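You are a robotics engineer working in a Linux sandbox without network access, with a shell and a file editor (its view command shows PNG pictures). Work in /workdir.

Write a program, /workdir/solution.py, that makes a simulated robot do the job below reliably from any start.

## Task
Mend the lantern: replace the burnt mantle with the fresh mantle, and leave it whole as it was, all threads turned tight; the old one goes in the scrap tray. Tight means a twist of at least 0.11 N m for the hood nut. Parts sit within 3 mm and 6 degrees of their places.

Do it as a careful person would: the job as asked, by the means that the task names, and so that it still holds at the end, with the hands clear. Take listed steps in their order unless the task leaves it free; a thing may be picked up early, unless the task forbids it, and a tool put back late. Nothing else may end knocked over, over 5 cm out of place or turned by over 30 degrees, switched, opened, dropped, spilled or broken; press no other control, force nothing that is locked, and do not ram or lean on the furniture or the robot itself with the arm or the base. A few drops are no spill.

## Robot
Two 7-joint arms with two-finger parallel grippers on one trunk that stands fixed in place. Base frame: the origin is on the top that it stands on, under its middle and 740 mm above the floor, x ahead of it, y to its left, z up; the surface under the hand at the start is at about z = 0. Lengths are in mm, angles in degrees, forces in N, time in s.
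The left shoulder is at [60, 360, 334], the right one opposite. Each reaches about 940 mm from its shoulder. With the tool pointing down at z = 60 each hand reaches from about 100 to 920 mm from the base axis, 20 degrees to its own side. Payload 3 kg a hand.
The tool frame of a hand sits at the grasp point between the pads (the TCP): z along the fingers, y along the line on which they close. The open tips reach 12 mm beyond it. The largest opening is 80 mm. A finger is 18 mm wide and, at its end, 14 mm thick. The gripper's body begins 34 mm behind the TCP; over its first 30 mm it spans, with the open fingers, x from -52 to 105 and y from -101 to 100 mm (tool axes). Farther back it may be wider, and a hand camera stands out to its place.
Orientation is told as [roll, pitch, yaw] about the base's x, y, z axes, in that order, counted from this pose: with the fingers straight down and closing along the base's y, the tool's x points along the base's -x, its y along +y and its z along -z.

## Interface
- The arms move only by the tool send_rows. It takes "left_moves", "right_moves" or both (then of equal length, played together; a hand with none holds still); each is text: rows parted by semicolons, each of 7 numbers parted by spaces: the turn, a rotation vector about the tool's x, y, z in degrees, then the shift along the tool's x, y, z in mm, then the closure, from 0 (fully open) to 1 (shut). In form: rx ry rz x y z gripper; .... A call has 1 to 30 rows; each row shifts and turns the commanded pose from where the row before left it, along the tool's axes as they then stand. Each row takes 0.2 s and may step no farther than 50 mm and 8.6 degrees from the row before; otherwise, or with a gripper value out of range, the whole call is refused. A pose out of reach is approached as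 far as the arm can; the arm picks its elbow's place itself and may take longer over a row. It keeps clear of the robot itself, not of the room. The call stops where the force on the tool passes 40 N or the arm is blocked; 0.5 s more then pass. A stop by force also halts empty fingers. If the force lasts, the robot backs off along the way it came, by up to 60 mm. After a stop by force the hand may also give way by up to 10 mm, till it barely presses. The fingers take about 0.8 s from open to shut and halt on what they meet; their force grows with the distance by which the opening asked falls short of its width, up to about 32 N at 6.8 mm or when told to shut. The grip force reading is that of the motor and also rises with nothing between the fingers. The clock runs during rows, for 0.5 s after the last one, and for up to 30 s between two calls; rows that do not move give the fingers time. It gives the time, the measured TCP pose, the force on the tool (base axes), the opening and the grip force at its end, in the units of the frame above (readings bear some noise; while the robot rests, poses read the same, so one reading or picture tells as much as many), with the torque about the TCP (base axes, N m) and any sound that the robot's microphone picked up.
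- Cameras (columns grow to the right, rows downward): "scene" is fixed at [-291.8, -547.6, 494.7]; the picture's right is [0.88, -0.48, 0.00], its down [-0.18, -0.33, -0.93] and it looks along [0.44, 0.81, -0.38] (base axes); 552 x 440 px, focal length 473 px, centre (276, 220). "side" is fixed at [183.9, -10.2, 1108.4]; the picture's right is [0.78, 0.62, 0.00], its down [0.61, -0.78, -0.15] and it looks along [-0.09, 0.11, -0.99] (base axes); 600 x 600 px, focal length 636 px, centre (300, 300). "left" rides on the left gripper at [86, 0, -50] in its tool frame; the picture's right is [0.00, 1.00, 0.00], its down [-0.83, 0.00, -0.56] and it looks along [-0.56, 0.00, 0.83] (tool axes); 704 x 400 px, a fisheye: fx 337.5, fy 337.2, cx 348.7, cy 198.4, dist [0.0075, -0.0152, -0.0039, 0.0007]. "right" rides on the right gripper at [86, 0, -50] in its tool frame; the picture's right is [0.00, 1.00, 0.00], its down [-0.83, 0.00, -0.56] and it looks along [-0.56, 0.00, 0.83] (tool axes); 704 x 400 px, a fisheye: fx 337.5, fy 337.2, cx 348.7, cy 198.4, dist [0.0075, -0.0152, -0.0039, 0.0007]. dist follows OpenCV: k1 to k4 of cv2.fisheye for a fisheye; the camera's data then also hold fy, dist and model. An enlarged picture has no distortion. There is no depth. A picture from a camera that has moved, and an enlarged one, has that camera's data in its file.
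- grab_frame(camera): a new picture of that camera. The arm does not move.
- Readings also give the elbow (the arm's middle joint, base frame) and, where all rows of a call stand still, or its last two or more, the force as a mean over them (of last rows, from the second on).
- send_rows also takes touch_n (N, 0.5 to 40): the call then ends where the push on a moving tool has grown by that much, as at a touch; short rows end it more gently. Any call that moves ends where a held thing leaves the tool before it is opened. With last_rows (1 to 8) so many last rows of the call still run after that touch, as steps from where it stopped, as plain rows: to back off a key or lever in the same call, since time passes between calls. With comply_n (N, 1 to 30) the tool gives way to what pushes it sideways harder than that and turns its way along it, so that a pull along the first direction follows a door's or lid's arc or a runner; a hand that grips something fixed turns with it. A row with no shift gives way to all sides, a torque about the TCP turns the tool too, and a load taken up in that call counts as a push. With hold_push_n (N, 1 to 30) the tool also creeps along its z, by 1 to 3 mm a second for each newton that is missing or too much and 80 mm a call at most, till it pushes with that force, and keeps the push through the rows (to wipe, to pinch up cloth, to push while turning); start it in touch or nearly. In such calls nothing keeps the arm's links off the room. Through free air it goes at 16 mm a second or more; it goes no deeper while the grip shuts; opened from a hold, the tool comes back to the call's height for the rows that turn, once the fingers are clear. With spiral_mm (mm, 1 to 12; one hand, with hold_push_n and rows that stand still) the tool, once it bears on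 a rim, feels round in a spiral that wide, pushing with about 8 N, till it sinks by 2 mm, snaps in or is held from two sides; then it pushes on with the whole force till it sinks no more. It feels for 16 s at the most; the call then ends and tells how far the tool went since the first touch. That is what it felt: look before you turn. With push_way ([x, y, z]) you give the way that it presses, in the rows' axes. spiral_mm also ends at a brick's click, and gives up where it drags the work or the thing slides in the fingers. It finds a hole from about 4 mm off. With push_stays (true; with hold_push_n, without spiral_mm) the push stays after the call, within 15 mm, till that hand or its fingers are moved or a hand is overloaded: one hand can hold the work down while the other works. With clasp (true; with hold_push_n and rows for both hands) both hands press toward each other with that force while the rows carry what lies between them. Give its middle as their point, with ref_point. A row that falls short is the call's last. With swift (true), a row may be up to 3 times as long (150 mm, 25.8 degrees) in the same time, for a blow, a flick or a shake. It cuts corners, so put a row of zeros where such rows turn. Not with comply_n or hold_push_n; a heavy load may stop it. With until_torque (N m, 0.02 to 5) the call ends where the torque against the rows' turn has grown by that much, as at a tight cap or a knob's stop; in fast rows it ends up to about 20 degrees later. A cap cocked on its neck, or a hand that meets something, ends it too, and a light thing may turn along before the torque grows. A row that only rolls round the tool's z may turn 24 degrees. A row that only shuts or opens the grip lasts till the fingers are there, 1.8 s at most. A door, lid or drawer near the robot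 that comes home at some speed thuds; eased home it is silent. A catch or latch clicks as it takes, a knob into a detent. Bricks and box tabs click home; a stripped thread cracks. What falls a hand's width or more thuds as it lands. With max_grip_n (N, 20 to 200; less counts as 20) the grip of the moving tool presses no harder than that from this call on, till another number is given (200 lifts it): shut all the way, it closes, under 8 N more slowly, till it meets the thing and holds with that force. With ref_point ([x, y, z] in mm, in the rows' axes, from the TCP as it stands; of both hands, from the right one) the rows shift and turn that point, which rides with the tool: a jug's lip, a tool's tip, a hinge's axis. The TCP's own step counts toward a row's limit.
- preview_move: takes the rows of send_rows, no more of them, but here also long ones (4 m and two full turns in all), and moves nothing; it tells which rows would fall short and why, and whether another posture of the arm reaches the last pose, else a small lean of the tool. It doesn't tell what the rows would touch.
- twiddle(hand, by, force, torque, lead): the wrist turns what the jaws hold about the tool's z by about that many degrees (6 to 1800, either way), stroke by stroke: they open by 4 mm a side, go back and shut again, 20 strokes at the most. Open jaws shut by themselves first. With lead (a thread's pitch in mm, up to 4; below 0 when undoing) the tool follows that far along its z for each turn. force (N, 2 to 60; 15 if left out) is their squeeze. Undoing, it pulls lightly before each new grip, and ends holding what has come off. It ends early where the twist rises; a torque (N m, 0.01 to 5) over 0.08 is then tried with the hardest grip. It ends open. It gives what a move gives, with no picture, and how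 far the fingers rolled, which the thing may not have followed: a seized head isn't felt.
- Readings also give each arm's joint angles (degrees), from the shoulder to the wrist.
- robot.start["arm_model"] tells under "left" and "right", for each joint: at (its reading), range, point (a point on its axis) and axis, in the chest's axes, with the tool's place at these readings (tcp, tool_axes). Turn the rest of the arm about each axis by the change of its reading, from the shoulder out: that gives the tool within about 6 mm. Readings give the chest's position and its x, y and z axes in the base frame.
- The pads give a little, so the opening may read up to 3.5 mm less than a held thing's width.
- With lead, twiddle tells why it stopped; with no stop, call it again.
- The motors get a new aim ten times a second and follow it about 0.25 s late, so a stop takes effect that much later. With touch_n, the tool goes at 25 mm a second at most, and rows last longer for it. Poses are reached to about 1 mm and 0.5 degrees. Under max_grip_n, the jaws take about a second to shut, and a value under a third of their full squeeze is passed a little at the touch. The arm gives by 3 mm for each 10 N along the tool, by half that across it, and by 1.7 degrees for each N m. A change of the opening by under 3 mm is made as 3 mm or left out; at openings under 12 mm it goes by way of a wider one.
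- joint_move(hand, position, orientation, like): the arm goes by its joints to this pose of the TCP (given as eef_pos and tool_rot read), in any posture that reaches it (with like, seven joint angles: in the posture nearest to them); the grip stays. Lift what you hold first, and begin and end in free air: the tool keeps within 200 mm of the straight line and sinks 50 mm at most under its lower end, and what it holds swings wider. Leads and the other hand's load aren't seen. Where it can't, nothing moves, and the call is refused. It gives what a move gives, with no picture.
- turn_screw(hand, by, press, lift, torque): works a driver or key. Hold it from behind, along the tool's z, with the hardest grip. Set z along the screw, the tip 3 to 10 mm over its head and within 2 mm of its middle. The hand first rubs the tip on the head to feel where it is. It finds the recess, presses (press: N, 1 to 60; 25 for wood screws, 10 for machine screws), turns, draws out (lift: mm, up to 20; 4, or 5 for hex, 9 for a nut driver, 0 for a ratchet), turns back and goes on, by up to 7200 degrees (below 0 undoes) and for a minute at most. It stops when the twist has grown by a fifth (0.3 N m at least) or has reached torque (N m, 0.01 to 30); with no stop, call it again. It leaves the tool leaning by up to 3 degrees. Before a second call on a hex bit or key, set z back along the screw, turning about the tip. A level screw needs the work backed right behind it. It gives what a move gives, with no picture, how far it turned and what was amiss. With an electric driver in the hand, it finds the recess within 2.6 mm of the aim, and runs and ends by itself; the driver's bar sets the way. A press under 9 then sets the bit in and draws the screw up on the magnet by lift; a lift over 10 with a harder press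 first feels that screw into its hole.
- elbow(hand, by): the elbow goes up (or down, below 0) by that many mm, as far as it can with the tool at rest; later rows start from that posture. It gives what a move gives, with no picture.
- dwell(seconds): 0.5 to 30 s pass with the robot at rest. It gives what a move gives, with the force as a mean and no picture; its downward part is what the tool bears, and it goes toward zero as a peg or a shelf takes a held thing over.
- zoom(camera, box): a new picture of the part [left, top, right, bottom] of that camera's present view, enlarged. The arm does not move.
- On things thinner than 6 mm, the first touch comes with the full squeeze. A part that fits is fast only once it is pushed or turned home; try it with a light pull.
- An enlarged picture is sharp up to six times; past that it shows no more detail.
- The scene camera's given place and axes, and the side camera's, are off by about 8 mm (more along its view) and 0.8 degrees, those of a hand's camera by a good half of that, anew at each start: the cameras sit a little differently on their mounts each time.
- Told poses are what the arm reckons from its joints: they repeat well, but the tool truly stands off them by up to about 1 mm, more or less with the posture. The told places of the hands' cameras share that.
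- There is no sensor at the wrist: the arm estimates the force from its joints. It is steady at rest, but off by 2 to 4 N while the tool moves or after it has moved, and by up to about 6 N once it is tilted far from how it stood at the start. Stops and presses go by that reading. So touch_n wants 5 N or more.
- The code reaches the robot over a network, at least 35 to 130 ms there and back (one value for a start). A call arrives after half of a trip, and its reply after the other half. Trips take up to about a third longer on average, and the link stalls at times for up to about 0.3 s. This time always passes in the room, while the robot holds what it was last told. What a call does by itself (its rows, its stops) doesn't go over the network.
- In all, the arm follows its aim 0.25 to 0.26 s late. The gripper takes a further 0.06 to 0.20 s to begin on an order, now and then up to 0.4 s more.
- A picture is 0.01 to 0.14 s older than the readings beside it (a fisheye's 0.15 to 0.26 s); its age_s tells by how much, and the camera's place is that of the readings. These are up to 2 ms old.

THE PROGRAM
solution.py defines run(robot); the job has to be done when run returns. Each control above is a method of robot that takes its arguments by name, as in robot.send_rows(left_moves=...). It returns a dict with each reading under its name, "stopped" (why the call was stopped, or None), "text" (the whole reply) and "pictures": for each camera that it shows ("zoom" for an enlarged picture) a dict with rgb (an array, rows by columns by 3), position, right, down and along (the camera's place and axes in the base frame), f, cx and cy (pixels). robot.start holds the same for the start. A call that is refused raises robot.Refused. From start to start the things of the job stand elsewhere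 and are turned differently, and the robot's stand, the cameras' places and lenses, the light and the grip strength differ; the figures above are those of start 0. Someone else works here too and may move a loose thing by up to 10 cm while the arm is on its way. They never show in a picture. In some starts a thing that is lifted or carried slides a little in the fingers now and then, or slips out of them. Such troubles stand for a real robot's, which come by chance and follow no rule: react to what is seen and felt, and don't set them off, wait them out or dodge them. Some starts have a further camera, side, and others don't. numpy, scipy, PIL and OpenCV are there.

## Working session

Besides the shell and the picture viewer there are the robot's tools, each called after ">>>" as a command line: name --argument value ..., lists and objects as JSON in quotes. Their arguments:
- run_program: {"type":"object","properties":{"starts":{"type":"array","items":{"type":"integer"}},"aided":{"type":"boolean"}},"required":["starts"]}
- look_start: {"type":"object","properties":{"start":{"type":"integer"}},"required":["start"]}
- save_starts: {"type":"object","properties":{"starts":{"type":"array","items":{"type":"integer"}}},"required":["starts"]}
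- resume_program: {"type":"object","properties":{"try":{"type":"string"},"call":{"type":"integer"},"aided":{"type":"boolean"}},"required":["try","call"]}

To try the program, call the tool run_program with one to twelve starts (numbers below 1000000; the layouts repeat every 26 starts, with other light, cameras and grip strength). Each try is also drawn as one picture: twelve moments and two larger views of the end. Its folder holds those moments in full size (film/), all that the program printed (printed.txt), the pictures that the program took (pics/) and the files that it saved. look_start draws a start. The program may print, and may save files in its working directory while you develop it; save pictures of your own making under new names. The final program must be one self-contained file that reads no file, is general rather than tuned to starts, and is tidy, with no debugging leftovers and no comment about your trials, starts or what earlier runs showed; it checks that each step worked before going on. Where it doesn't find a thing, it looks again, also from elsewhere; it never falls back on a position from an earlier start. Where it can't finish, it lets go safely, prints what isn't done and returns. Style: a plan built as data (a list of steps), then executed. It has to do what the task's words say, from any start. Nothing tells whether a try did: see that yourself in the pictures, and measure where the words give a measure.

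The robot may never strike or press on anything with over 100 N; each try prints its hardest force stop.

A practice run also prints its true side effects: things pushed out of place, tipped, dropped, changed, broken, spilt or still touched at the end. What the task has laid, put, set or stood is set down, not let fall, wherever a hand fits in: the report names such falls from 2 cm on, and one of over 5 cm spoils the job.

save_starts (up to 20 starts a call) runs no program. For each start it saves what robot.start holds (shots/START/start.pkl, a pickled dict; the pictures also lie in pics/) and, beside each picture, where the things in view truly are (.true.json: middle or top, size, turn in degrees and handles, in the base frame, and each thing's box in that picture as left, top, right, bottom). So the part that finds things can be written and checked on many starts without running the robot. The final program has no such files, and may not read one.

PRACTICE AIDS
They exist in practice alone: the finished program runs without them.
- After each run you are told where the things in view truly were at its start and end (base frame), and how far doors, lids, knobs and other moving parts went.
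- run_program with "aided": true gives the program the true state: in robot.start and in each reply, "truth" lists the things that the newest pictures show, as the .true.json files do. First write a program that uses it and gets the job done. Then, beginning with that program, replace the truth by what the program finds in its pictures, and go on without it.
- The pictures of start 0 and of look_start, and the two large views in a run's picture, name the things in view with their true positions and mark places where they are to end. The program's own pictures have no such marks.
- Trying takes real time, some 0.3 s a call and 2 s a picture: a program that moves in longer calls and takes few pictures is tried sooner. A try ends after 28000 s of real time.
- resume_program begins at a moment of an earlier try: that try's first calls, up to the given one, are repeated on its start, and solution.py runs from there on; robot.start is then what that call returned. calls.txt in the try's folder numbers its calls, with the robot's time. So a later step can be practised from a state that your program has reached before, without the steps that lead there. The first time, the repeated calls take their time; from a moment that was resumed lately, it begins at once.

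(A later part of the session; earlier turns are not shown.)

```bash
cd /workdir; (OMP_NUM_THREADS=1 nohup python3 t33.py 0 0 1 2 3 4 5 6 7 8 9 10 11 12 > /tmp/a.txt 2>&1 &); (OMP_NUM_THREADS=1 nohup python3 t33.py 0 13 14 15 16 17 18 19 20 21 22 23 24 25 > /tmp/b.txt 2>&1 &); cat src/a_base.py src/b_arm.py src/c_see.py
```

```text
"""Mend the lantern: swap the burnt mantle for the fresh one and rebuild the lantern.

PLAN, at the end of the file, lists the steps. Everything is found with the hand cameras, by
matching the outlines of the known shapes. Arm and grasp are chosen by simulating the moves
against what was seen. Lengths are in mm and angles in degrees, in the base frame.
"""
from contextlib import contextmanager, suppress
from dataclasses import dataclass, replace
from functools import cached_property
from itertools import cycle, product

import cv2
import numpy as np
from scipy import ndimage, optimize
from scipy.sparse.csgraph import dijkstra
from scipy.spatial.transform import Rotation


class Setback(Exception):
    """A step did not work out; it may be tried again after a new look."""


class NoWay(Setback):
    """No safe move was found."""


# ---------------------------------------------------------------------------- geometry

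UP = np.array([0.0, 0.0, 1.0])
FINGERS_DOWN = np.diag([-1.0, 1.0, -1.0])


def norm(v):
    return np.linalg.norm(v, axis=-1)


def unit(v):
    return v / np.maximum(norm(v), 1e-9)[..., None]


def turn(vector):
    """Rotation matrices of rotation vectors."""
    return Rotation.from_rotvec(vector, degrees=True).as_matrix()


def turn_vector(matrix):
    return Rotation.from_matrix(matrix).as_rotvec(degrees=True)


def apply(matrix, vector):
    return np.einsum("...ij,...j->...i", matrix, vector)


def inverse(matrix):
    return np.swapaxes(matrix, -1, -2)


def compass(heading):
    """Level unit vectors that point along these headings."""
    angle = np.radians(heading)
    return np.stack([np.cos(angle), np.sin(angle), 0 * angle], -1)


def heading_of(vector):
    return np.degrees(np.arctan2(vector[..., 1], vector[..., 0]))


def tool_frame(heading, tilt):
    """Tool axes with the camera's side facing `heading` and the fingers leaning that way by `tilt`."""
    about_z = turn(np.multiply.outer(np.asarray(heading) - 180.0, UP))
    return about_z @ turn(np.multiply.outer(tilt, [0.0, 1.0, 0.0])) @ FINGERS_DOWN


def facing(frame):
    """The heading of tool axes."""
    return heading_of(frame[..., 1]) + 90


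def grid(*axes):
    """All combinations of the values, one to a row."""
    return np.array(list(product(*axes)), float).reshape(-1, len(axes))


@dataclass
class Pose:
    """A place with axes (the columns of `frame`), or many of them in arrays."""
    place: np.ndarray
    frame: np.ndarray

    def __matmul__(self, inner):
        return Pose(self.place + apply(self.frame, inner.place), self.frame @ inner.frame)

    def __getitem__(self, index):
        return Pose(self.place[index], self.frame[index])

    def undone(self):
        return Pose(-apply(inverse(self.frame), self.place), inverse(self.frame))

    def shifted(self, by):
        return Pose(self.place + by, self.frame)

    def local(self, points):
        return (points - self.place) @ self.frame

    def carry(self, points):
        """Where points, given in these axes, are in the base frame."""
        return self.place[..., None, :] + points @ inverse(self.frame)

    def towards(self, other, share):
        spin = turn(turn_vector(other.frame @ inverse(self.frame)) * share)
        return Pose(self.place + (other.place - self.place) * share, spin @ self.frame)

    @property
    def axis(self):
        return self.frame[..., 2]


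def upright(place, heading=0.0):
    return Pose(np.array(place, float), turn(heading * UP))


def in_a_row(poses):
    return Pose(np.array([pose.place for pose in poses]), np.array([pose.frame for pose in poses]))


def spread(places, attitudes):
    """Each of the attitudes at each of the places."""
    place, attitude = grid(range(len(places)), range(len(attitudes.place))).astype(int).T
    return attitudes[attitude].shifted(places[place])


def turned_round(attitude, step, whole=360):
    """An attitude at headings all round."""
    return in_a_row([upright((0, 0, 0), heading) @ attitude for heading in range(0, whole, step)])


def angle_between(one, other):
    return norm(turn_vector(other.frame @ inverse(one.frame)))


def steps_between(start, end, stride, swing):
    """Poses from `start` on to `end`, no farther apart than `stride` and `swing`."""
    needed = np.maximum(norm(end.place - start.place) / stride, angle_between(start, end) / swing)
    count = int(np.ceil(np.max(needed, initial=1)))
    return [start.towards(end, (step + 1) / count) for step in range(count)]


AS_IT_IS = upright((0, 0, 0))


# ---------------------------------------------------------------------------- the arms

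MIDDLE = np.array([280.0, 0, 0])    # both hands have room here; the arms stand tall and face it to look
OUTWARD = -np.eye(7)[0]             # the change of posture that turns an arm away from the other
HAND_BOXES = np.array([((-19, 19), (-101, 101), (-60, -34)),    # x, y and z spans in the tool frame
                       ((-31, 31), (-100, 100), (-140, -58)),
                       ((-54, -31), (-30, 30), (-75, -39)),
                       ((28, 80), (-22, 22), (-95, -66)),
                       ((72, 110), (-22, 22), (-78, -44))])
FINGER_BOXES = [((-9, 9), (0, 14), (-6, 12)), ((-10, 10), (0, 24), (-34, -16))]


def box_points(boxes, spacing):
    """Points on the faces of boxes."""
    found = []
    for spans in boxes:
        points = grid(*[np.linspace(a, b, int(np.ceil((b - a) / spacing)) + 1) for a, b in spans])
        found.append(points[np.isclose(points[:, :, None], spans).any((1, 2))])
    return np.concatenate(found)


BODY_POINTS = box_points(HAND_BOXES, 21)
IN_PALM = (np.abs(BODY_POINTS) < [20, 45, 57]).all(1)
HAND_POINTS = BODY_POINTS[~IN_PALM]
FINGER_POINTS = box_points(FINGER_BOXES, 10)


def jaw_points(openings):
    """Points on the fingers and on the palm between them: what has to come close to things."""
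    one = FINGER_POINTS + np.multiply.outer(openings, [[0, 0.5, 0]])
    return np.concatenate([one, one * [1, -1, 1], np.tile(BODY_POINTS[IN_PALM], (len(one), 1, 1))], 1)


class Arm:
    """Kinematics of one arm for many postures at once, with its links as balls."""

    def __init__(self, start, name):
        model, chest = start["arm_model"][name], np.array(start["chest position"])
        self.name = name
        self.zero = np.array(model["at"], float)
        self.low, self.high = np.array(model["range"], float).T
        self.points = np.array(model["point"]) + chest
        self.axes = unit(np.array(model["axis"], float))
        self.tcp = np.array(model["tcp"]) + chest
        self.frame = Rotation.from_matrix(np.array(model["tool_axes"]).T).as_matrix()
        self.base = self.points[0] * [1, 1, 0]
        self.tall = np.array([heading_of(MIDDLE - self.base) * self.axes[0, 2], -12, 0, 48, 0, 150, 0])
        self.rest = self.tall
        self.trail = [self.zero]      # the postures that it has lately been in
        self.shunned = []             # postures from which a route has failed
        _, shoulder, upper, elbow, wrist, _, flange = self.points
        a = self.axes
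        forearm, inward = unit(a[4] * np.dot(a[4], wrist - elbow)), a[5] * a[0, 2]
        balls = [(1, shoulder + s * a[1], 62) for s in (-70, 0, 70)]
        balls += [(1, shoulder + s * a[1] - 70 * UP, 56) for s in (-28, 28)]
        balls += [(2, shoulder + s * (upper - shoulder), 62) for s in (0.35, 0.6, 0.85)]
        balls += [(3, elbow + s * a[3], 60) for s in (-50, 50)]
        balls += [(4, wrist - s * forearm, 60) for s in (330, 270, 210)]
        balls += [(4, wrist - s * forearm + 70 * inward, 42) for s in (160, 110, 60)]
        balls += [(4, wrist + s * inward, 54) for s in (0, 70)]
        balls += [(5, flange - s * self.frame[:, 2], 52) for s in (50, 95, 135)]
        self.ball_link, self.ball_centre, self.ball_size = (np.array(column) for column in zip(*balls))
        self.far_out = np.arange(len(balls)) > 6    # the balls that are well away from the shoulder

    def links(self, postures):
        """How each link is turned and shifted from where the model has it."""
        spin, shift = np.eye(3), np.zeros(3)
        spins, shifts = [], []
        for point, axis, angle in zip(self.points, self.axes, (postures - self.zero).T):
            step = turn(np.outer(angle, axis))
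            shift = shift + apply(spin, point - step @ point)
            spin = spin @ step
            spins.append(spin)
            shifts.append(shift)
        return np.stack(spins, 1), np.stack(shifts, 1)

    def tool(self, postures):
        spins, shifts = self.links(postures)
        return Pose(spins[:, 6] @ self.tcp + shifts[:, 6], spins[:, 6] @ self.frame)

    def balls(self, postures):
        spins, shifts = self.links(postures)
        return apply(spins[:, self.ball_link], self.ball_centre) + shifts[:, self.ball_link]

    def follow(self, postures, tools, rounds=5):
        """Least joint motion to the tool poses; gives the postures and which of them got there."""
        for _ in range(rounds):
            spins, shifts = self.links(postures)
            tcp = spins[:, 6] @ self.tcp + shifts[:, 6]
            miss = np.c_[(tools.place - tcp) / 300,
                         np.radians(turn_vector(tools.frame @ inverse(spins[:, 6] @ self.frame)))]
            axes = apply(spins, self.axes)
            arms = tcp[:, None] - apply(spins, self.points) - shifts
            jacobian = np.concatenate([np.cross(axes, arms) / 300, axes], 2)
            step = apply(jacobian, np.linalg.solve(inverse(jacobian) @ jacobian + 1e-3 * np.eye(6), miss[..., None])[..., 0])
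            step /= np.maximum(1, np.abs(step).max(1) / 0.4)[:, None]
            postures = np.clip(postures + np.degrees(step), self.low, self.high)
        return postures, norm(miss) < 0.004

    def trace(self, postures, legs, stride):
        """Follows straight lines through the tool poses in turn."""
        for end in legs:
            for tools in steps_between(self.tool(postures), end, stride, 10 + stride / 5):
                postures, there = self.follow(postures, tools, 4)
        return postures, there

    def reach(self, tools, random):
        """Postures for the tool poses, from many first guesses; gives them and the pose that each belongs to."""
        index = np.resize(np.arange(len(tools.place)), min(60 * len(tools.place), 1200))
        postures = random.normal([0, -10, 0, 125, 0, 60, -45], [0, 30, 50, 0, 60, 0, 80], (len(index), 7))
        postures[:, 0] = heading_of(tools.place[index] - self.base) * self.axes[0, 2] - postures[:, 2]
        postures, there = self.follow(np.clip(postures, self.low, self.high), tools[index], 24)
        return postures[there], index[there]

    def slack(self, postures):
        """Degrees left to the nearest joint limit; a stretched elbow counts as a limit."""
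        to_limit = np.minimum(postures - self.low, self.high - postures).min(1)
        return np.minimum(to_limit, postures[:, 3] - 38)

    def own_gap(self, postures):
        """The least room between the arm's shoulder end and its forearm or hand."""
        balls, inner, outer = self.balls(postures), self.ball_link < 3, self.ball_link > 3
        apart = norm(balls[:, inner, None] - balls[:, None, outer][:, :, 2:]) - self.ball_size[outer][2:]
        local = self.tool(postures).undone().carry(balls[:, inner])[:, :, None]
        to_hand = norm(local - np.clip(local, HAND_BOXES[..., 0], HAND_BOXES[..., 1]))
        return (np.minimum(apart.min(2), to_hand.min(2)) - self.ball_size[inner]).min(1)


# ---------------------------------------------------------------------------- shapes and pictures

class Lathe:
    """A solid of revolution about z, given by closed (radius, height) sections.

    `circles` are its sharp edges; `bulges` are circles that only show where the sight grazes them."""

    def __init__(self, sections, circles, bulges=(), clear=False):
        self.sections = [np.array(section, float) for section in sections]
        self.circles, self.bulges = np.array(circles, float), np.reshape(bulges, (-1, 2))
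        self.radius, self.height = np.concatenate(self.sections + [self.circles]).max(0)
        self.solid = np.zeros((int(self.height * 4) + 3, int(self.radius * 4) + 3), np.uint8)
        for section in () if clear else self.sections:
            cv2.fillPoly(self.solid, [np.round(section * 4 + [0, 1]).astype(np.int32)], 1)
        self.solid = cv2.erode(self.solid, np.ones((3, 3)))

    def topped(self, other, height):
        lift = [0, height]
        return Lathe(self.sections + [section + lift for section in other.sections if other.solid.any()],
                     np.r_[self.circles, other.circles + lift], np.r_[self.bulges, other.bulges + lift])

    def hides(self, points, ways):
        """Which rays from these points run into the solid."""
        rays = points[:, None] + unit(ways)[:, None] * np.arange(1, 1.2 * self.height + self.radius, 1.5)[:, None]
        return ndimage.map_coordinates(self.solid, [rays[..., 2] * 4 + 1, norm(rays[..., :2]) * 4], order=0).any(1)

    def outline(self, eye):
        """Points and directions of the edges that are seen from `eye`."""
        points, directions = [], []
        for index, (radius, height) in enumerate(np.r_[self.circles, self.bulges]):
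            angles = np.linspace(0, 360, int(16 + 1.5 * radius), endpoint=False)
            ring = radius * compass(angles) + height * UP
            shown = slice(None) if index < len(self.circles) else ~self.hides(ring, ring - eye)
            points.append(ring[shown])
            directions.append(compass(angles + 90)[shown])
        for section in self.sections:
            for a, b in zip(section, np.roll(section, -1, 0)):
                (outward, upward), count = unit(b - a), int(norm(b - a) / 3)
                across = upward * np.hypot(*eye[:2])
                grazing = upward * a[0] + outward * (eye[2] - a[1])
                if count and min(a[0], b[0]) > 0 and abs(grazing) < abs(across):
                    for side in (-1, 1):
                        radial = compass(heading_of(eye) + side * np.degrees(np.arccos(grazing / across)))
                        along = a + np.outer((np.arange(count) + 0.5) / count, b - a)
                        points.append(along @ [radial, UP])
                        directions.append(np.tile(outward * radial + upward * UP, (count, 1)))
        points, directions = np.concatenate(points), np.concatenate(directions)
        seen = ~self.hides(points, eye - points)
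        return points[seen], directions[seen]


class Panel:
    """A thing that is known by one rectangle on it, given by two opposite corners."""

    def __init__(self, first, last):
        self.corners = np.array([first, (first[0], last[1], first[2]), last, (last[0], first[1], last[2])], float)
        self.radius, self.height = norm(self.corners[:, :2]).max(), last[2]

    def outline(self, eye):
        sides = np.roll(self.corners, -1, 0) - self.corners
        points = self.corners[:, None] + np.linspace(0.05, 0.95, 20)[:, None] * sides[:, None]
        return points.reshape(-1, 3), np.repeat(unit(sides), 20, 0)


def told_pose(picture):
    axes = np.array([picture["right"], picture["down"], picture["along"]], float).T
    return Pose(np.array(picture["position"], float), Rotation.from_matrix(axes).as_matrix())


class View:
    """A picture, with the pose of its camera."""

    def __init__(self, picture, camera):
        self.picture, self.camera = picture, camera
        self.rgb = np.asarray(picture["rgb"], np.float32)
        self.size = np.array(self.rgb.shape[1::-1])
        self.edge_maps = {}

    def project(self, points):
        picture, local = self.picture, self.camera.local(points)
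        off_axis = np.maximum(norm(local[..., :2]), 1e-9)
        if picture.get("model") == "fisheye":
            angle = np.arctan2(off_axis, local[..., 2])
            reach = angle * np.polyval([*picture["dist"][::-1], 1], np.minimum(angle, 1.4) ** 2)
        else:
            reach = off_axis / np.maximum(local[..., 2], 1)
        focal = np.array([picture["f"], picture.get("fy", picture["f"])])
        return local[..., :2] * (reach / off_axis)[..., None] * focal + [picture["cx"], picture["cy"]]

    def pixels_per_mm(self, point):
        return norm(np.diff(self.project(point + np.outer([0, 1], self.camera.frame[:, 0])), axis=0))[0]

    def shows(self, pixels):
        return ((pixels > 1) & (pixels < self.size - 2)).all(-1)

    def edges(self, blur):
        """Edge strength, evened out for contrast, along twice the gradient's angle."""
        blur = round(max(blur, 1.0), 1)
        if blur not in self.edge_maps:
            smooth = cv2.GaussianBlur(self.rgb, (0, 0), blur)
            dx, dy = (cv2.Sobel(smooth, cv2.CV_32F, *order) * (blur / 8) for order in ((1, 0), (0, 1)))
            xx, yy, xy = (dx * dx).sum(2), (dy * dy).sum(2), (dx * dy).sum(2)
            energy = xx + yy
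            level = 0.5 * energy + 1.5 * cv2.GaussianBlur(energy, (0, 0), 2 * blur) + 2 * np.median(energy) + 0.5
            self.edge_maps[blur] = np.dstack([(xx - yy) / level, 2 * xy / level])
        return self.edge_maps[blur]

    def agreement(self, outline, poses, blur):
        """How well the picture's edges bear out an outline at each pose, from about 0 to 1.

        A lying thing has to show at both ends, since a rim that is seen edge on fits any straight edge."""
        points, directions = outline
        pixels = self.project(poses.carry(points))
        along = unit(self.project(poses.carry(points + 0.1 * directions)) - pixels)
        edges = sample(self.edges(blur * self.pixels_per_mm(poses.place.mean(0))), pixels)
        fit = edges[..., 0] * (along[..., 1] ** 2 - along[..., 0] ** 2) - edges[..., 1] * 2 * along.prod(-1)
        shown = self.shows(pixels)

        def mean(among):
            return (fit * shown * among).sum(1) / np.maximum((shown * among).sum(1), 0.7 * among.sum())

        upper = points[:, 2] > (points[:, 2].min() + points[:, 2].max()) / 2
        if abs(poses.axis[..., 2].mean()) < 0.55:
            return 2 / sum(1 / np.maximum(mean(end), 0.005) for end in (upper, ~upper))
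        return mean(np.full(len(points), True))

    @cached_property
    def table(self):
        """Which pixels show the bare table: big smooth regions above the fingers, as grey as the one at its middle."""
        light = np.log(cv2.GaussianBlur(self.rgb, (0, 0), 1.5) + 8)
        tint = light - light.mean(2, keepdims=True)
        slope = np.hypot(*(cv2.Sobel(light, cv2.CV_32F, *order) / 8 for order in ((1, 0), (0, 1)))).max(2)
        plain = (slope < 0.016) & (norm(tint) < 0.2)
        plain[int(0.68 * len(plain)):] = False
        labels, count = ndimage.label(ndimage.binary_opening(plain, np.ones((5, 5))))
        shades, areas = np.array(ndimage.median(light.mean(2), labels, range(count + 1))), np.bincount(labels.ravel())
        middle = self.project(MIDDLE + grid(range(-200, 101, 10), range(-200, 201, 10), [0]))
        columns, rows = middle[self.shows(middle)].astype(int).T
        main = 1 + np.argmax((areas + 1000 * np.bincount(labels[rows, columns], minlength=count + 1))[1:])
        alike = (np.abs(shades - shades[main] + 0.28) < 0.4) & (areas > 500)
        return ndimage.binary_dilation(alike[labels] & (labels > 0), iterations=3)

    def shows_bare(self, points):
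        pixels = self.project(points)
        return self.shows(pixels) & (sample(self.table.astype(np.float32), pixels) > 0.5)

    @cached_property
    def colours(self):
        """Redness, blueness and brightness of each pixel against the table's grey, as logarithms."""
        light = np.log(cv2.GaussianBlur(self.rgb, (0, 0), 1.0) + 8)
        red, green, blue = np.moveaxis(light - np.median(light[self.table], 0), 2, 0)
        return np.dstack([red - green, blue - green, (red + green + blue) / 3])

    def coloured(self, spans):
        """Which pixels have a colour within these spans."""
        low, high = np.array(spans).T
        return ((self.colours > low) & (self.colours < high)).all(2).astype(np.float32)


def sample(image, pixels):
    """The image's values at an array of pixels of any shape."""
    flat = pixels.reshape(-1, 2).astype(np.float32)
    rows = np.resize(flat, (len(flat) // 1000 + 1, 1000, 2))
    values = cv2.remap(image, rows, None, cv2.INTER_LINEAR).reshape(-1, *image.shape[2:])
    return values[:len(flat)].reshape(pixels.shape[:-1] + image.shape[2:])


def slide(view, shape, pose, reach, step):
    """The best of the level shifts of a pose, with its score."""
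    span = np.arange(-(reach // step), reach // step + 1) * step
    shifts = grid(span, span, [0])
    scores = view.agreement(shape.outline(pose.local(view.camera.place)), pose.shifted(shifts), 0.6 * step)
    return pose.shifted(shifts[np.argmax(scores)]), scores.max()


def refine(view, shape, pose, freedom, axes=np.eye(3), blurs=(1.0, 0.5, 0.25)):
    """The pose nearby that fits best, with its score.

    `freedom` tells how far it may well be off: along the three `axes`, then about them."""
    random, start = np.random.default_rng(0), pose
    middle = Pose(start.place + start.axis * shape.height / 2, axes)

    def nudged(steps):
        return middle @ Pose(steps[..., :3], turn(steps[..., 3:])) @ middle.undone() @ start

    mean, spread = np.zeros(6), 0.5 * np.eye(6)
    for blur in blurs:
        outline = shape.outline(pose.local(view.camera.place))
        for _ in range(7):
            trials = random.multivariate_normal(mean, spread, 100)
            scores = view.agreement(outline, nudged(trials * freedom), blur) - 0.003 * (trials ** 2).sum(1)
            best = trials[np.argsort(-scores)[:14]]
            spread = 0.35 * spread + 0.65 * (best - mean).T @ (best - mean) / len(best)
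            mean = best.mean(0)
        pose, spread = nudged(mean * freedom), 2.5 * spread
    return pose, view.agreement(outline, nudged(mean[None] * freedom), blurs[-1])[0]
```

```bash
cd /workdir; cat src/d_things.py src/e_world.py
```

```text
# ---------------------------------------------------------------------------- the things

@dataclass(frozen=True)
class Grip:
    """A way to hold a part: how far above its foot, its width there, and the hand's leans against its axis."""
    height: float
    width: float
    tilts: tuple = (0,)
    cost: float = 0.0
    headings: tuple = tuple(range(0, 360, 10))
    roll: float = 0.0
    at: tuple = (0, 4)        # the tool's x and z at which the part is held


@dataclass(eq=False)
class Thing:
    name: str
    shape: object
    colour: tuple             # spans of its redness, blueness and brightness against the table
    leans: dict               # the leans of its axis at which it can rest, with the score that its outline then usually gets
    seat: float = 0.0         # height of a part's foot on the lantern
    thread: float = 0.0       # how far above its seat a part begins to screw on
    grips: tuple = ()         # those that keep the hand clear of the lantern's rod
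    table_grips: tuple = ()   # further ones, for moving it about on the table
    tipping: tuple = ()       # to turn it over in stages: the lean it rests at, the lean and height to let go at, and grips

    @property
    def two_ended(self):
        return max(self.leans) == 90

    @property
    def rims(self):
        """Points round its foot and round its top."""
        rim = self.shape.radius * compass(np.arange(0, 360, 30))
        return np.r_[rim, rim + self.shape.height * UP]

    @property
    def reversed(self):
        return Pose(self.shape.height * UP, turn([180, 0, 0]))

    def middle(self, pose):
        return pose.place + pose.axis * self.shape.height / 2

    def leaning(self, lean):
        """Its pose when it touches the table at the origin with its axis leaning by so much."""
        sine, cosine = np.sin(np.radians(lean)), np.cos(np.radians(lean))
        lowest = (np.concatenate(self.shape.sections) @ [-sine, cosine]).min()
        return Pose(np.array([sine * self.shape.height / 2, 0, -lowest]), turn([0, -lean, 0]))

    def rest_like(self, pose):
        """The lean at which it can rest that is nearest to that of the pose."""
        lean = min(lean_of(pose), 180 - lean_of(pose)) if self.two_ended else lean_of(pose)
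        return min(self.leans, key=lambda rest: abs(rest - lean))

    def merit(self, pose, score):
        """A score as a share of the usual one."""
        return score / self.leans[self.rest_like(pose)]

    @property
    def attitudes(self):
        """The ways it may rest on a level surface."""
        if self is LEAFLET:
            return turned_round(AS_IT_IS, 5)
        if self in (TRAY, BLOCK):
            return turned_round(AS_IT_IS, 6, 180)
        return in_a_row([AS_IT_IS] + [attitude for lean in self.leans if lean for attitude in turned_round(
            self.leaning(lean), 15 if lean < 180 else 360, 180 if self.two_ended else 360)])


def lean_of(pose):
    return np.degrees(np.arccos(np.clip(pose.axis[..., 2], -1, 1)))


ANY_TILT = (*range(-35, 64, 7), 75, 90, 105, 120)
BELLY = [(11.4, 8), (12.5, 13), (12.9, 19), (12.5, 25), (11.4, 30)]
MANTLE_SHAPE = Lathe([[(4.75, 0), (8.4, 0), (8.4, 5.5), *BELLY, (8.4, 32.5), (8.4, 38), (4.75, 38)]],
                     [(4.75, 0), (7.95, 0), (7.95, 38), (4.75, 38)], BELLY)
MANTLE_GRIPS = (Grip(21, 24, ANY_TILT), Grip(27, 24, ANY_TILT, 0.4), Grip(33, 24, ANY_TILT, 0.9, tuple(range(0, 360, 5))),
                Grip(33, 24, (-35, -31, -28), 1.1, tuple(range(0, 360, 5)), at=(-5, 4)),
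                Grip(33, 24, (52, 56, 60), 1.1, tuple(range(0, 360, 5)), at=(5, 4)),
                Grip(19, 38, (90,), 0.6, roll=90), *(Grip(19, 38, (90,), 1.2, roll=90, at=(x, 14)) for x in (-9, 9)))
NUT = Thing("hood nut",
            Lathe([[(3.2, 0), (8, 0), (8, 4), (12.4, 4), (12.4, 13.2), (11.7, 14), (3.2, 14)]],
                  [(3.35, 0), (8, 0), (12.5, 4.3), (12.5, 13.2), (11.7, 14), (3.35, 14)]),
            ((0.0, 0.7), (-2.0, -0.35), (-1.3, 0.8)), {0: 0.6, 180: 0.6, 90: 0.55}, seat=209, thread=6,
            grips=(Grip(12.5, 24.5), Grip(10, 24.5, (55, 70), 2)),
            table_grips=(Grip(12.5, 24.5, (-20, 15, 30), 0.2), Grip(9, 24.5, (45, 55, 70, 90, 105), 0.2),
                         Grip(2.5, 24.5, (165, 180, 195), 0.2)),
            tipping=((180, 107, 8, Grip(5, 24.5, (-138, -135), 0, (0,), at=(-5, 7)), Grip(5, 24.5, (156,), 0, (180,), at=(5, 7))),
                     (90, 20, 6, Grip(10, 24.5, (-48, -44), 0, (0,), at=(-3, 7)), Grip(10, 24.5, (64,), 0, (180,), at=(-4, 7)))))
HOOD = Thing("hood",
             Lathe([[(3.5, 0), (32, 0), (32, 2.5), (17, 10), (17, 21.3), (16.3, 22), (3.5, 22)]],
                   [(3.5, 0), (32, 0), (32, 2.5), (17, 10), (16.3, 22), (3.5, 22)]),
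             ((-1.0, -0.1), (-0.5, 0.1), (-1.6, 0.2)), {0: 0.48, 180: 0.6, 129: 0.55}, seat=187,
             grips=(Grip(18.5, 33.5),),
             table_grips=(Grip(19.5, 33.5, (-20, 15, 30), 0.2), Grip(1, 63.5, (150, 165, 180, 200), 0.2)),
             tipping=((180, 68, 19, Grip(1.2, 63.5, (148, 150), 0, (180,), at=(-5, 7))),
                      (129, 50, 0, Grip(1.2, 63.5, (100, 106), 0, (180,), at=(-5, 7)))))
GUARD = Thing("guard",
              Lathe([[(26.5, foot), (30, foot), (30, foot + 8.3), (29.3, foot + 9), (26.5, foot + 9)] for foot in (0, 49)],
                    [(26.5, 0), (30, 0), (29.3, 9), (26.5, 9), (30, 49), (30, 57), (29.3, 58), (26.5, 58)]),
              ((-0.15, 0.3), (-0.4, 0.2), (-1.6, 1.0)), {0: 0.55, 90: 0.34}, seat=129,
              grips=(Grip(51, 59.5, (40,)),), table_grips=(Grip(51, 59.5, ANY_TILT, 0.2),))
GLOBE = Thing("globe",
              Lathe([[(20.5, 0), (24, 0), (24, 55), (20.5, 55)]],
                    [(20.5, 0), (24, 0), (20.5, 55), (23.3, 55), (24, 54.3)], clear=True),
              ((-0.07, 0.07), (-0.08, 0.1), (-0.35, 0.35)), {0: 0.42, 90: 0.27}, seat=129,
              grips=(Grip(46, 47.5, (42,)),), table_grips=(Grip(46, 47.5, ANY_TILT, 0.2),))
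BURNT = Thing("burnt mantle", MANTLE_SHAPE, ((-0.4, 0.5), (-0.6, 0.3), (-3, -0.45)), {0: 0.45, 90: 0.42}, seat=140,
              grips=(Grip(22, 24, (40,)),), table_grips=MANTLE_GRIPS)
FRESH = Thing("fresh mantle", MANTLE_SHAPE, ((0.0, 0.25), (-0.4, -0.04), (-0.35, 1.2)), {0: 0.54, 90: 0.46}, seat=140,
              grips=(Grip(21, 24, (40, 48, 66)),), table_grips=MANTLE_GRIPS)
LANTERN = Thing("lantern",
                Lathe([[(0, 8), (55, 8), (55, 65), (45, 85), (15, 100), (12, 124), (34.5, 124), (34.5, 134), (30.5, 134),
                        (30.5, 129), (19.7, 129), (19.7, 136), (8, 136), (8, 140), (4, 140), (4, 184), (3, 184), (3, 224),
                        (2, 225), (0, 225)]],
                      [(34.5, 134), (30.5, 134), (19.7, 136), (8, 140), (4, 184), (2, 225)]),
                None, {0: 0.36}, grips=(Grip(221.5, 24.5),), table_grips=(Grip(221.5, 24.5, (-20, 20, 40), 0.5),))
TRAY = Thing("scrap tray", Panel((-55, -45, 30), (55, 45, 30)), ((0.4, 1.6), (-0.5, 0.3), (-1.6, 0.3)), {0: 0.53})
BLOCK = Thing("mantle block", Panel((-30, -30, 12), (30, 30, 12)), ((0.1, 0.45), (-0.7, -0.15), (-0.7, 0.7)), {0: 0.5})
LEAFLET = Thing("leaflet", Panel((0, -210, 0), (150, 210, 265)), ((-0.06, 0.12), (-0.25, 0.03), (0.15, 1.0)), {0: 0.7})
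PARTS = [BURNT, GLOBE, GUARD, HOOD, NUT]
SMALL_THINGS = [FRESH, *PARTS]
TRAY_FLOOR = 4.0
ABOVE_ROD = 240.0             # a part's foot passes over the lantern at this height


# ---------------------------------------------------------------------------- what is where

CELL = 5
MAP_AXES = np.arange(-250, 751, CELL), np.arange(-750, 751, CELL)
MAP_CELLS = np.stack(np.meshgrid(*MAP_AXES, [0.0], indexing="ij"), -1)[:, :, 0]
TWIGS = 160.0                 # twigs stand out from the hedge by up to this much
ROOMY = 60.0                  # gaps are not measured beyond this
LANTERN_ROOM = 95.0           # its feet need this much room round its middle


def on_map(layer, points):
    cells = np.round((points[..., :2] - MAP_CELLS[0, 0, :2]) / CELL).astype(int)
    return layer[tuple(np.moveaxis(np.clip(cells, 0, np.array(layer.shape) - 1), -1, 0))]


def distances(cells):
    """How far each cell of the map is from the nearest of these."""
    return ndimage.distance_transform_edt(~cells) * CELL


def gap_from(aside, above):
    return np.hypot(np.maximum(aside, 0), np.maximum(above, 0)) + np.minimum(np.maximum(aside, above), 0)


@dataclass
class Solid:
    """A post that stands on `pose`, drawn out by `half` along x and y and grown all round by `skin`."""
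    pose: Pose
    radius: float = 0.0
    height: float = 0.0
    half: tuple = (0, 0)
    skin: float = 0.0

    def gaps(self, points):
        local = self.pose.local(points)
        aside = norm(np.maximum(np.abs(local[..., :2]) - self.half, 0)) - self.radius
        return gap_from(aside, np.abs(local[..., 2] - self.height / 2) - self.height / 2) - self.skin


class Uncharted:
    """Large patches not seen to be bare table; something as tall as the leaflet may stand there."""

    def __init__(self, patches):
        self.aside = distances(patches)

    def gaps(self, points):
        return gap_from(on_map(self.aside, points), points[..., 2] - 275)


def least_gap(solids, points, sizes=0.0):
    """For each set of points, or balls of these sizes, the least room to the table and the solids."""
    middle = points.mean(1)
    extent = (norm(points - middle[:, None]) + sizes).max(1)
    least = np.minimum(ROOMY, (points[..., 2] - sizes).min(1))
    for solid in solids:
        near = solid.gaps(middle) - extent < least
        if near.any():
            least[near] = np.minimum(least[near], (solid.gaps(points[near]) - sizes).min(1))
    return least


def solids_of(thing, pose):
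    if thing is LANTERN:
        return [Solid(pose, radius, height) for radius, height in ((99, 10), (56, 75), (50, 124), (35, 134), (4, 225))]
    if thing is TRAY:
        walls = [((x * 52, 0, 0), (0, 42)) for x in (-1, 1)] + [((0, y * 42, 0), (52, 0)) for y in (-1, 1)]
        return [Solid(pose @ upright(place), 3, 30, half) for place, half in walls]
    if thing is BLOCK:
        return [Solid(pose, 1, 12, (29, 29)), Solid(pose, 5, 27)]
    if thing is LEAFLET:
        return [Solid(pose @ Pose(np.array([74.0, 0, -42]), turn([0, 29.5, 0])), 0, 305, (85, 210), skin=6)]
    if thing is HOOD:
        return [Solid(pose, 32, 6), Solid(pose, 17, 22)]
    return [Solid(pose, thing.shape.radius, thing.shape.height)]


class World:
    """What has been seen: the poses of loose things, the parts on the lantern, and the bare table."""

    def __init__(self, arms):
        self.random = np.random.default_rng(0)
        self.poses = {}
        self.stack = {part: part.seat for part in PARTS}
        self.lost = set()         # things that are not, or may not be, where `poses` has them
        self.refuted = []         # (thing, place) where a close look showed no such thing
        self.bare = np.zeros(MAP_CELLS.shape[:2], bool)
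        self.uncharted = Uncharted(~self.bare)
        self.hedge = []
        self.pole = [Solid(AS_IT_IS, 54, 100), Solid(upright((-18, 0, 0)), 5, 128, (90, 27)),
                     Solid(Pose(100 * UP, turn([0, -7.5, 0])), 24, 850)]
        self.bases = [Solid(upright(arm.base + [-67, 0, 0]), 25, 20, (63, 68)) for arm in arms]
        self.bases += [Solid(upright(arm.base + [-back, 0, 0]), radius, height, (back, 0)) for arm in arms
                       for back, radius, height in ((42, 73, 45), (42, 68, 90), (25, 63, 140), (0, 58, 334))]
        self.columns = [Solid(upright(arm.base + 62 * UP), 0, 272, skin=70) for arm in arms]    # as the robot guards them

    @contextmanager
    def supposing(self, poses=(), stack=None):
        """For a while, some things are taken to be elsewhere, or other parts to be on the lantern."""
        real = self.poses, self.stack
        self.poses = self.poses | dict(poses)
        self.stack = {part: height for part, height in self.stack.items() if part not in poses} if stack is None else stack
        try:
            yield
        finally:
            self.poses, self.stack = real

    def pose_of(self, thing):
        return self.poses[LANTERN].shifted(self.stack[thing] * UP) if thing in self.stack else self.poses[thing]

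    def seat(self, part):
        return self.poses[LANTERN].shifted((part.seat + part.thread) * UP)

    def shape_of(self, thing):
        shape = thing.shape
        for part, height in self.stack.items() if thing is LANTERN else ():
            shape = shape.topped(part.shape, height)
        return shape

    def solids(self, without=()):
        known = list(self.poses) + list(self.stack if LANTERN in self.poses else ())
        return self.pole + self.bases + self.hedge + [solid for thing in known if thing not in without
                                                      for solid in solids_of(thing, self.pose_of(thing))]

    def footprint_gaps(self, points, without=()):
        return np.min([solid.gaps(points + 5 * UP) for solid in self.solids(without)], 0)

    def in_sight(self, places, eye, thing):
        """At which of the places a thing would not be hidden from `eye` by the others."""
        feet = places + 20 * UP
        rays = feet[:, None] + (eye - feet)[:, None] * np.linspace(0, 0.6, 10)[:, None]
        solids = self.solids([thing, BLOCK, *(self.stack if thing is LANTERN else ())])
        return least_gap(solids + [self.uncharted] * (thing in SMALL_THINGS), rays) > 0

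    def inside(self, thing, points):
        """Which points lie over the tray or the block."""
        if thing not in self.poses:
            return np.zeros(points.shape[:-1], bool)
        return (np.abs(self.poses[thing].local(points)) < thing.shape.corners[2])[..., :2].all(-1)

    def supported(self, places):
        """These places, at the height of what would carry a part there."""
        heights = TRAY_FLOOR * self.inside(TRAY, places) + BLOCK.shape.height * self.inside(BLOCK, places)
        return places * [1, 1, 0] + np.multiply.outer(heights, UP)

    def is_propped(self, part, pose):
        """Whether a part's middle is higher than it would be at rest on the level."""
        level = part.leaning(part.rest_like(pose)).shifted(self.supported(pose.place))
        return part.middle(pose)[2] > part.middle(level)[2] + 3.5

    def chart(self, bare):
        self.bare = bare
        unexplained = ~bare & (self.footprint_gaps(MAP_CELLS) > 25)
        cores = distances(~unexplained) > 80
        self.uncharted = Uncharted(unexplained & (distances(cores) < 110))

    def place_hedge(self, views):
        """Finds the table's edge beyond which the pictures show dark foliage rather than lawn."""
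        cells = grid(range(-1100, 1101, 10), range(-1100, 1101, 10), [0]).reshape(221, 221, 3)
        bare, foliage = np.zeros((2, 221, 221))
        for view in views:
            pixels = view.project(cells)
            redness, blueness, brightness = np.moveaxis(sample(cv2.blur(view.colours, (5, 5)), pixels), 2, 0)
            green = view.shows(pixels) & (blueness < -0.25) & (redness < 0.05)
            foliage += green * np.clip(-4 * (brightness + 0.65), -1, 1)
            bare += view.shows_bare(cells) - 1.0 * green
        labels, _ = ndimage.label(ndimage.binary_opening(bare > 0, iterations=2))
        table = cells[labels == np.argmax(np.bincount(labels.ravel(), bare.ravel() > 0))]
        headings = cv2.minAreaRect(table[:, :2].astype(np.float32))[2] + np.arange(0, 360, 90)
        edges = [(heading, (table @ compass(heading)).max()) for heading in headings]
        support, heading, edge = max((foliage[cells @ compass(heading) > edge].sum(), heading, edge) for heading, edge in edges)
        middle = (edge - TWIGS + 1000) * compass(heading)
        self.hedge = [Solid(upright(middle, heading), 0, 3000, (1000, 3000))] if support > 300 else []

    def lantern_room(self, places):
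        return np.minimum(self.footprint_gaps(places, [LANTERN, *self.stack]), self.uncharted.gaps(places))

    def lantern_can_go(self, start, end, wanted=LANTERN_ROOM + 8):
        """Whether its feet keep clear of all things on the way, or move straight away from those that are close."""
        track = np.linspace(start, end, 12)
        room = self.lantern_room(track)
        return (room > np.minimum(wanted, room[0] - 1 + 0.85 * norm(track - start))).all()

    def free_spots(self, part):
        """Places on the table in front of the robot with room for a part, and the room to spare at each."""
        spots = MAP_CELLS[MAP_AXES[0] >= 50][::6, ::6].reshape(-1, 3)
        spare = self.footprint_gaps(spots) - part.shape.radius
        seen = np.minimum(self.uncharted.gaps(spots) - 50, on_map(distances(~self.bare), spots))
        free = (spare > 18) & (seen > part.shape.radius + 20)
        return spots[free], spare[free]
```

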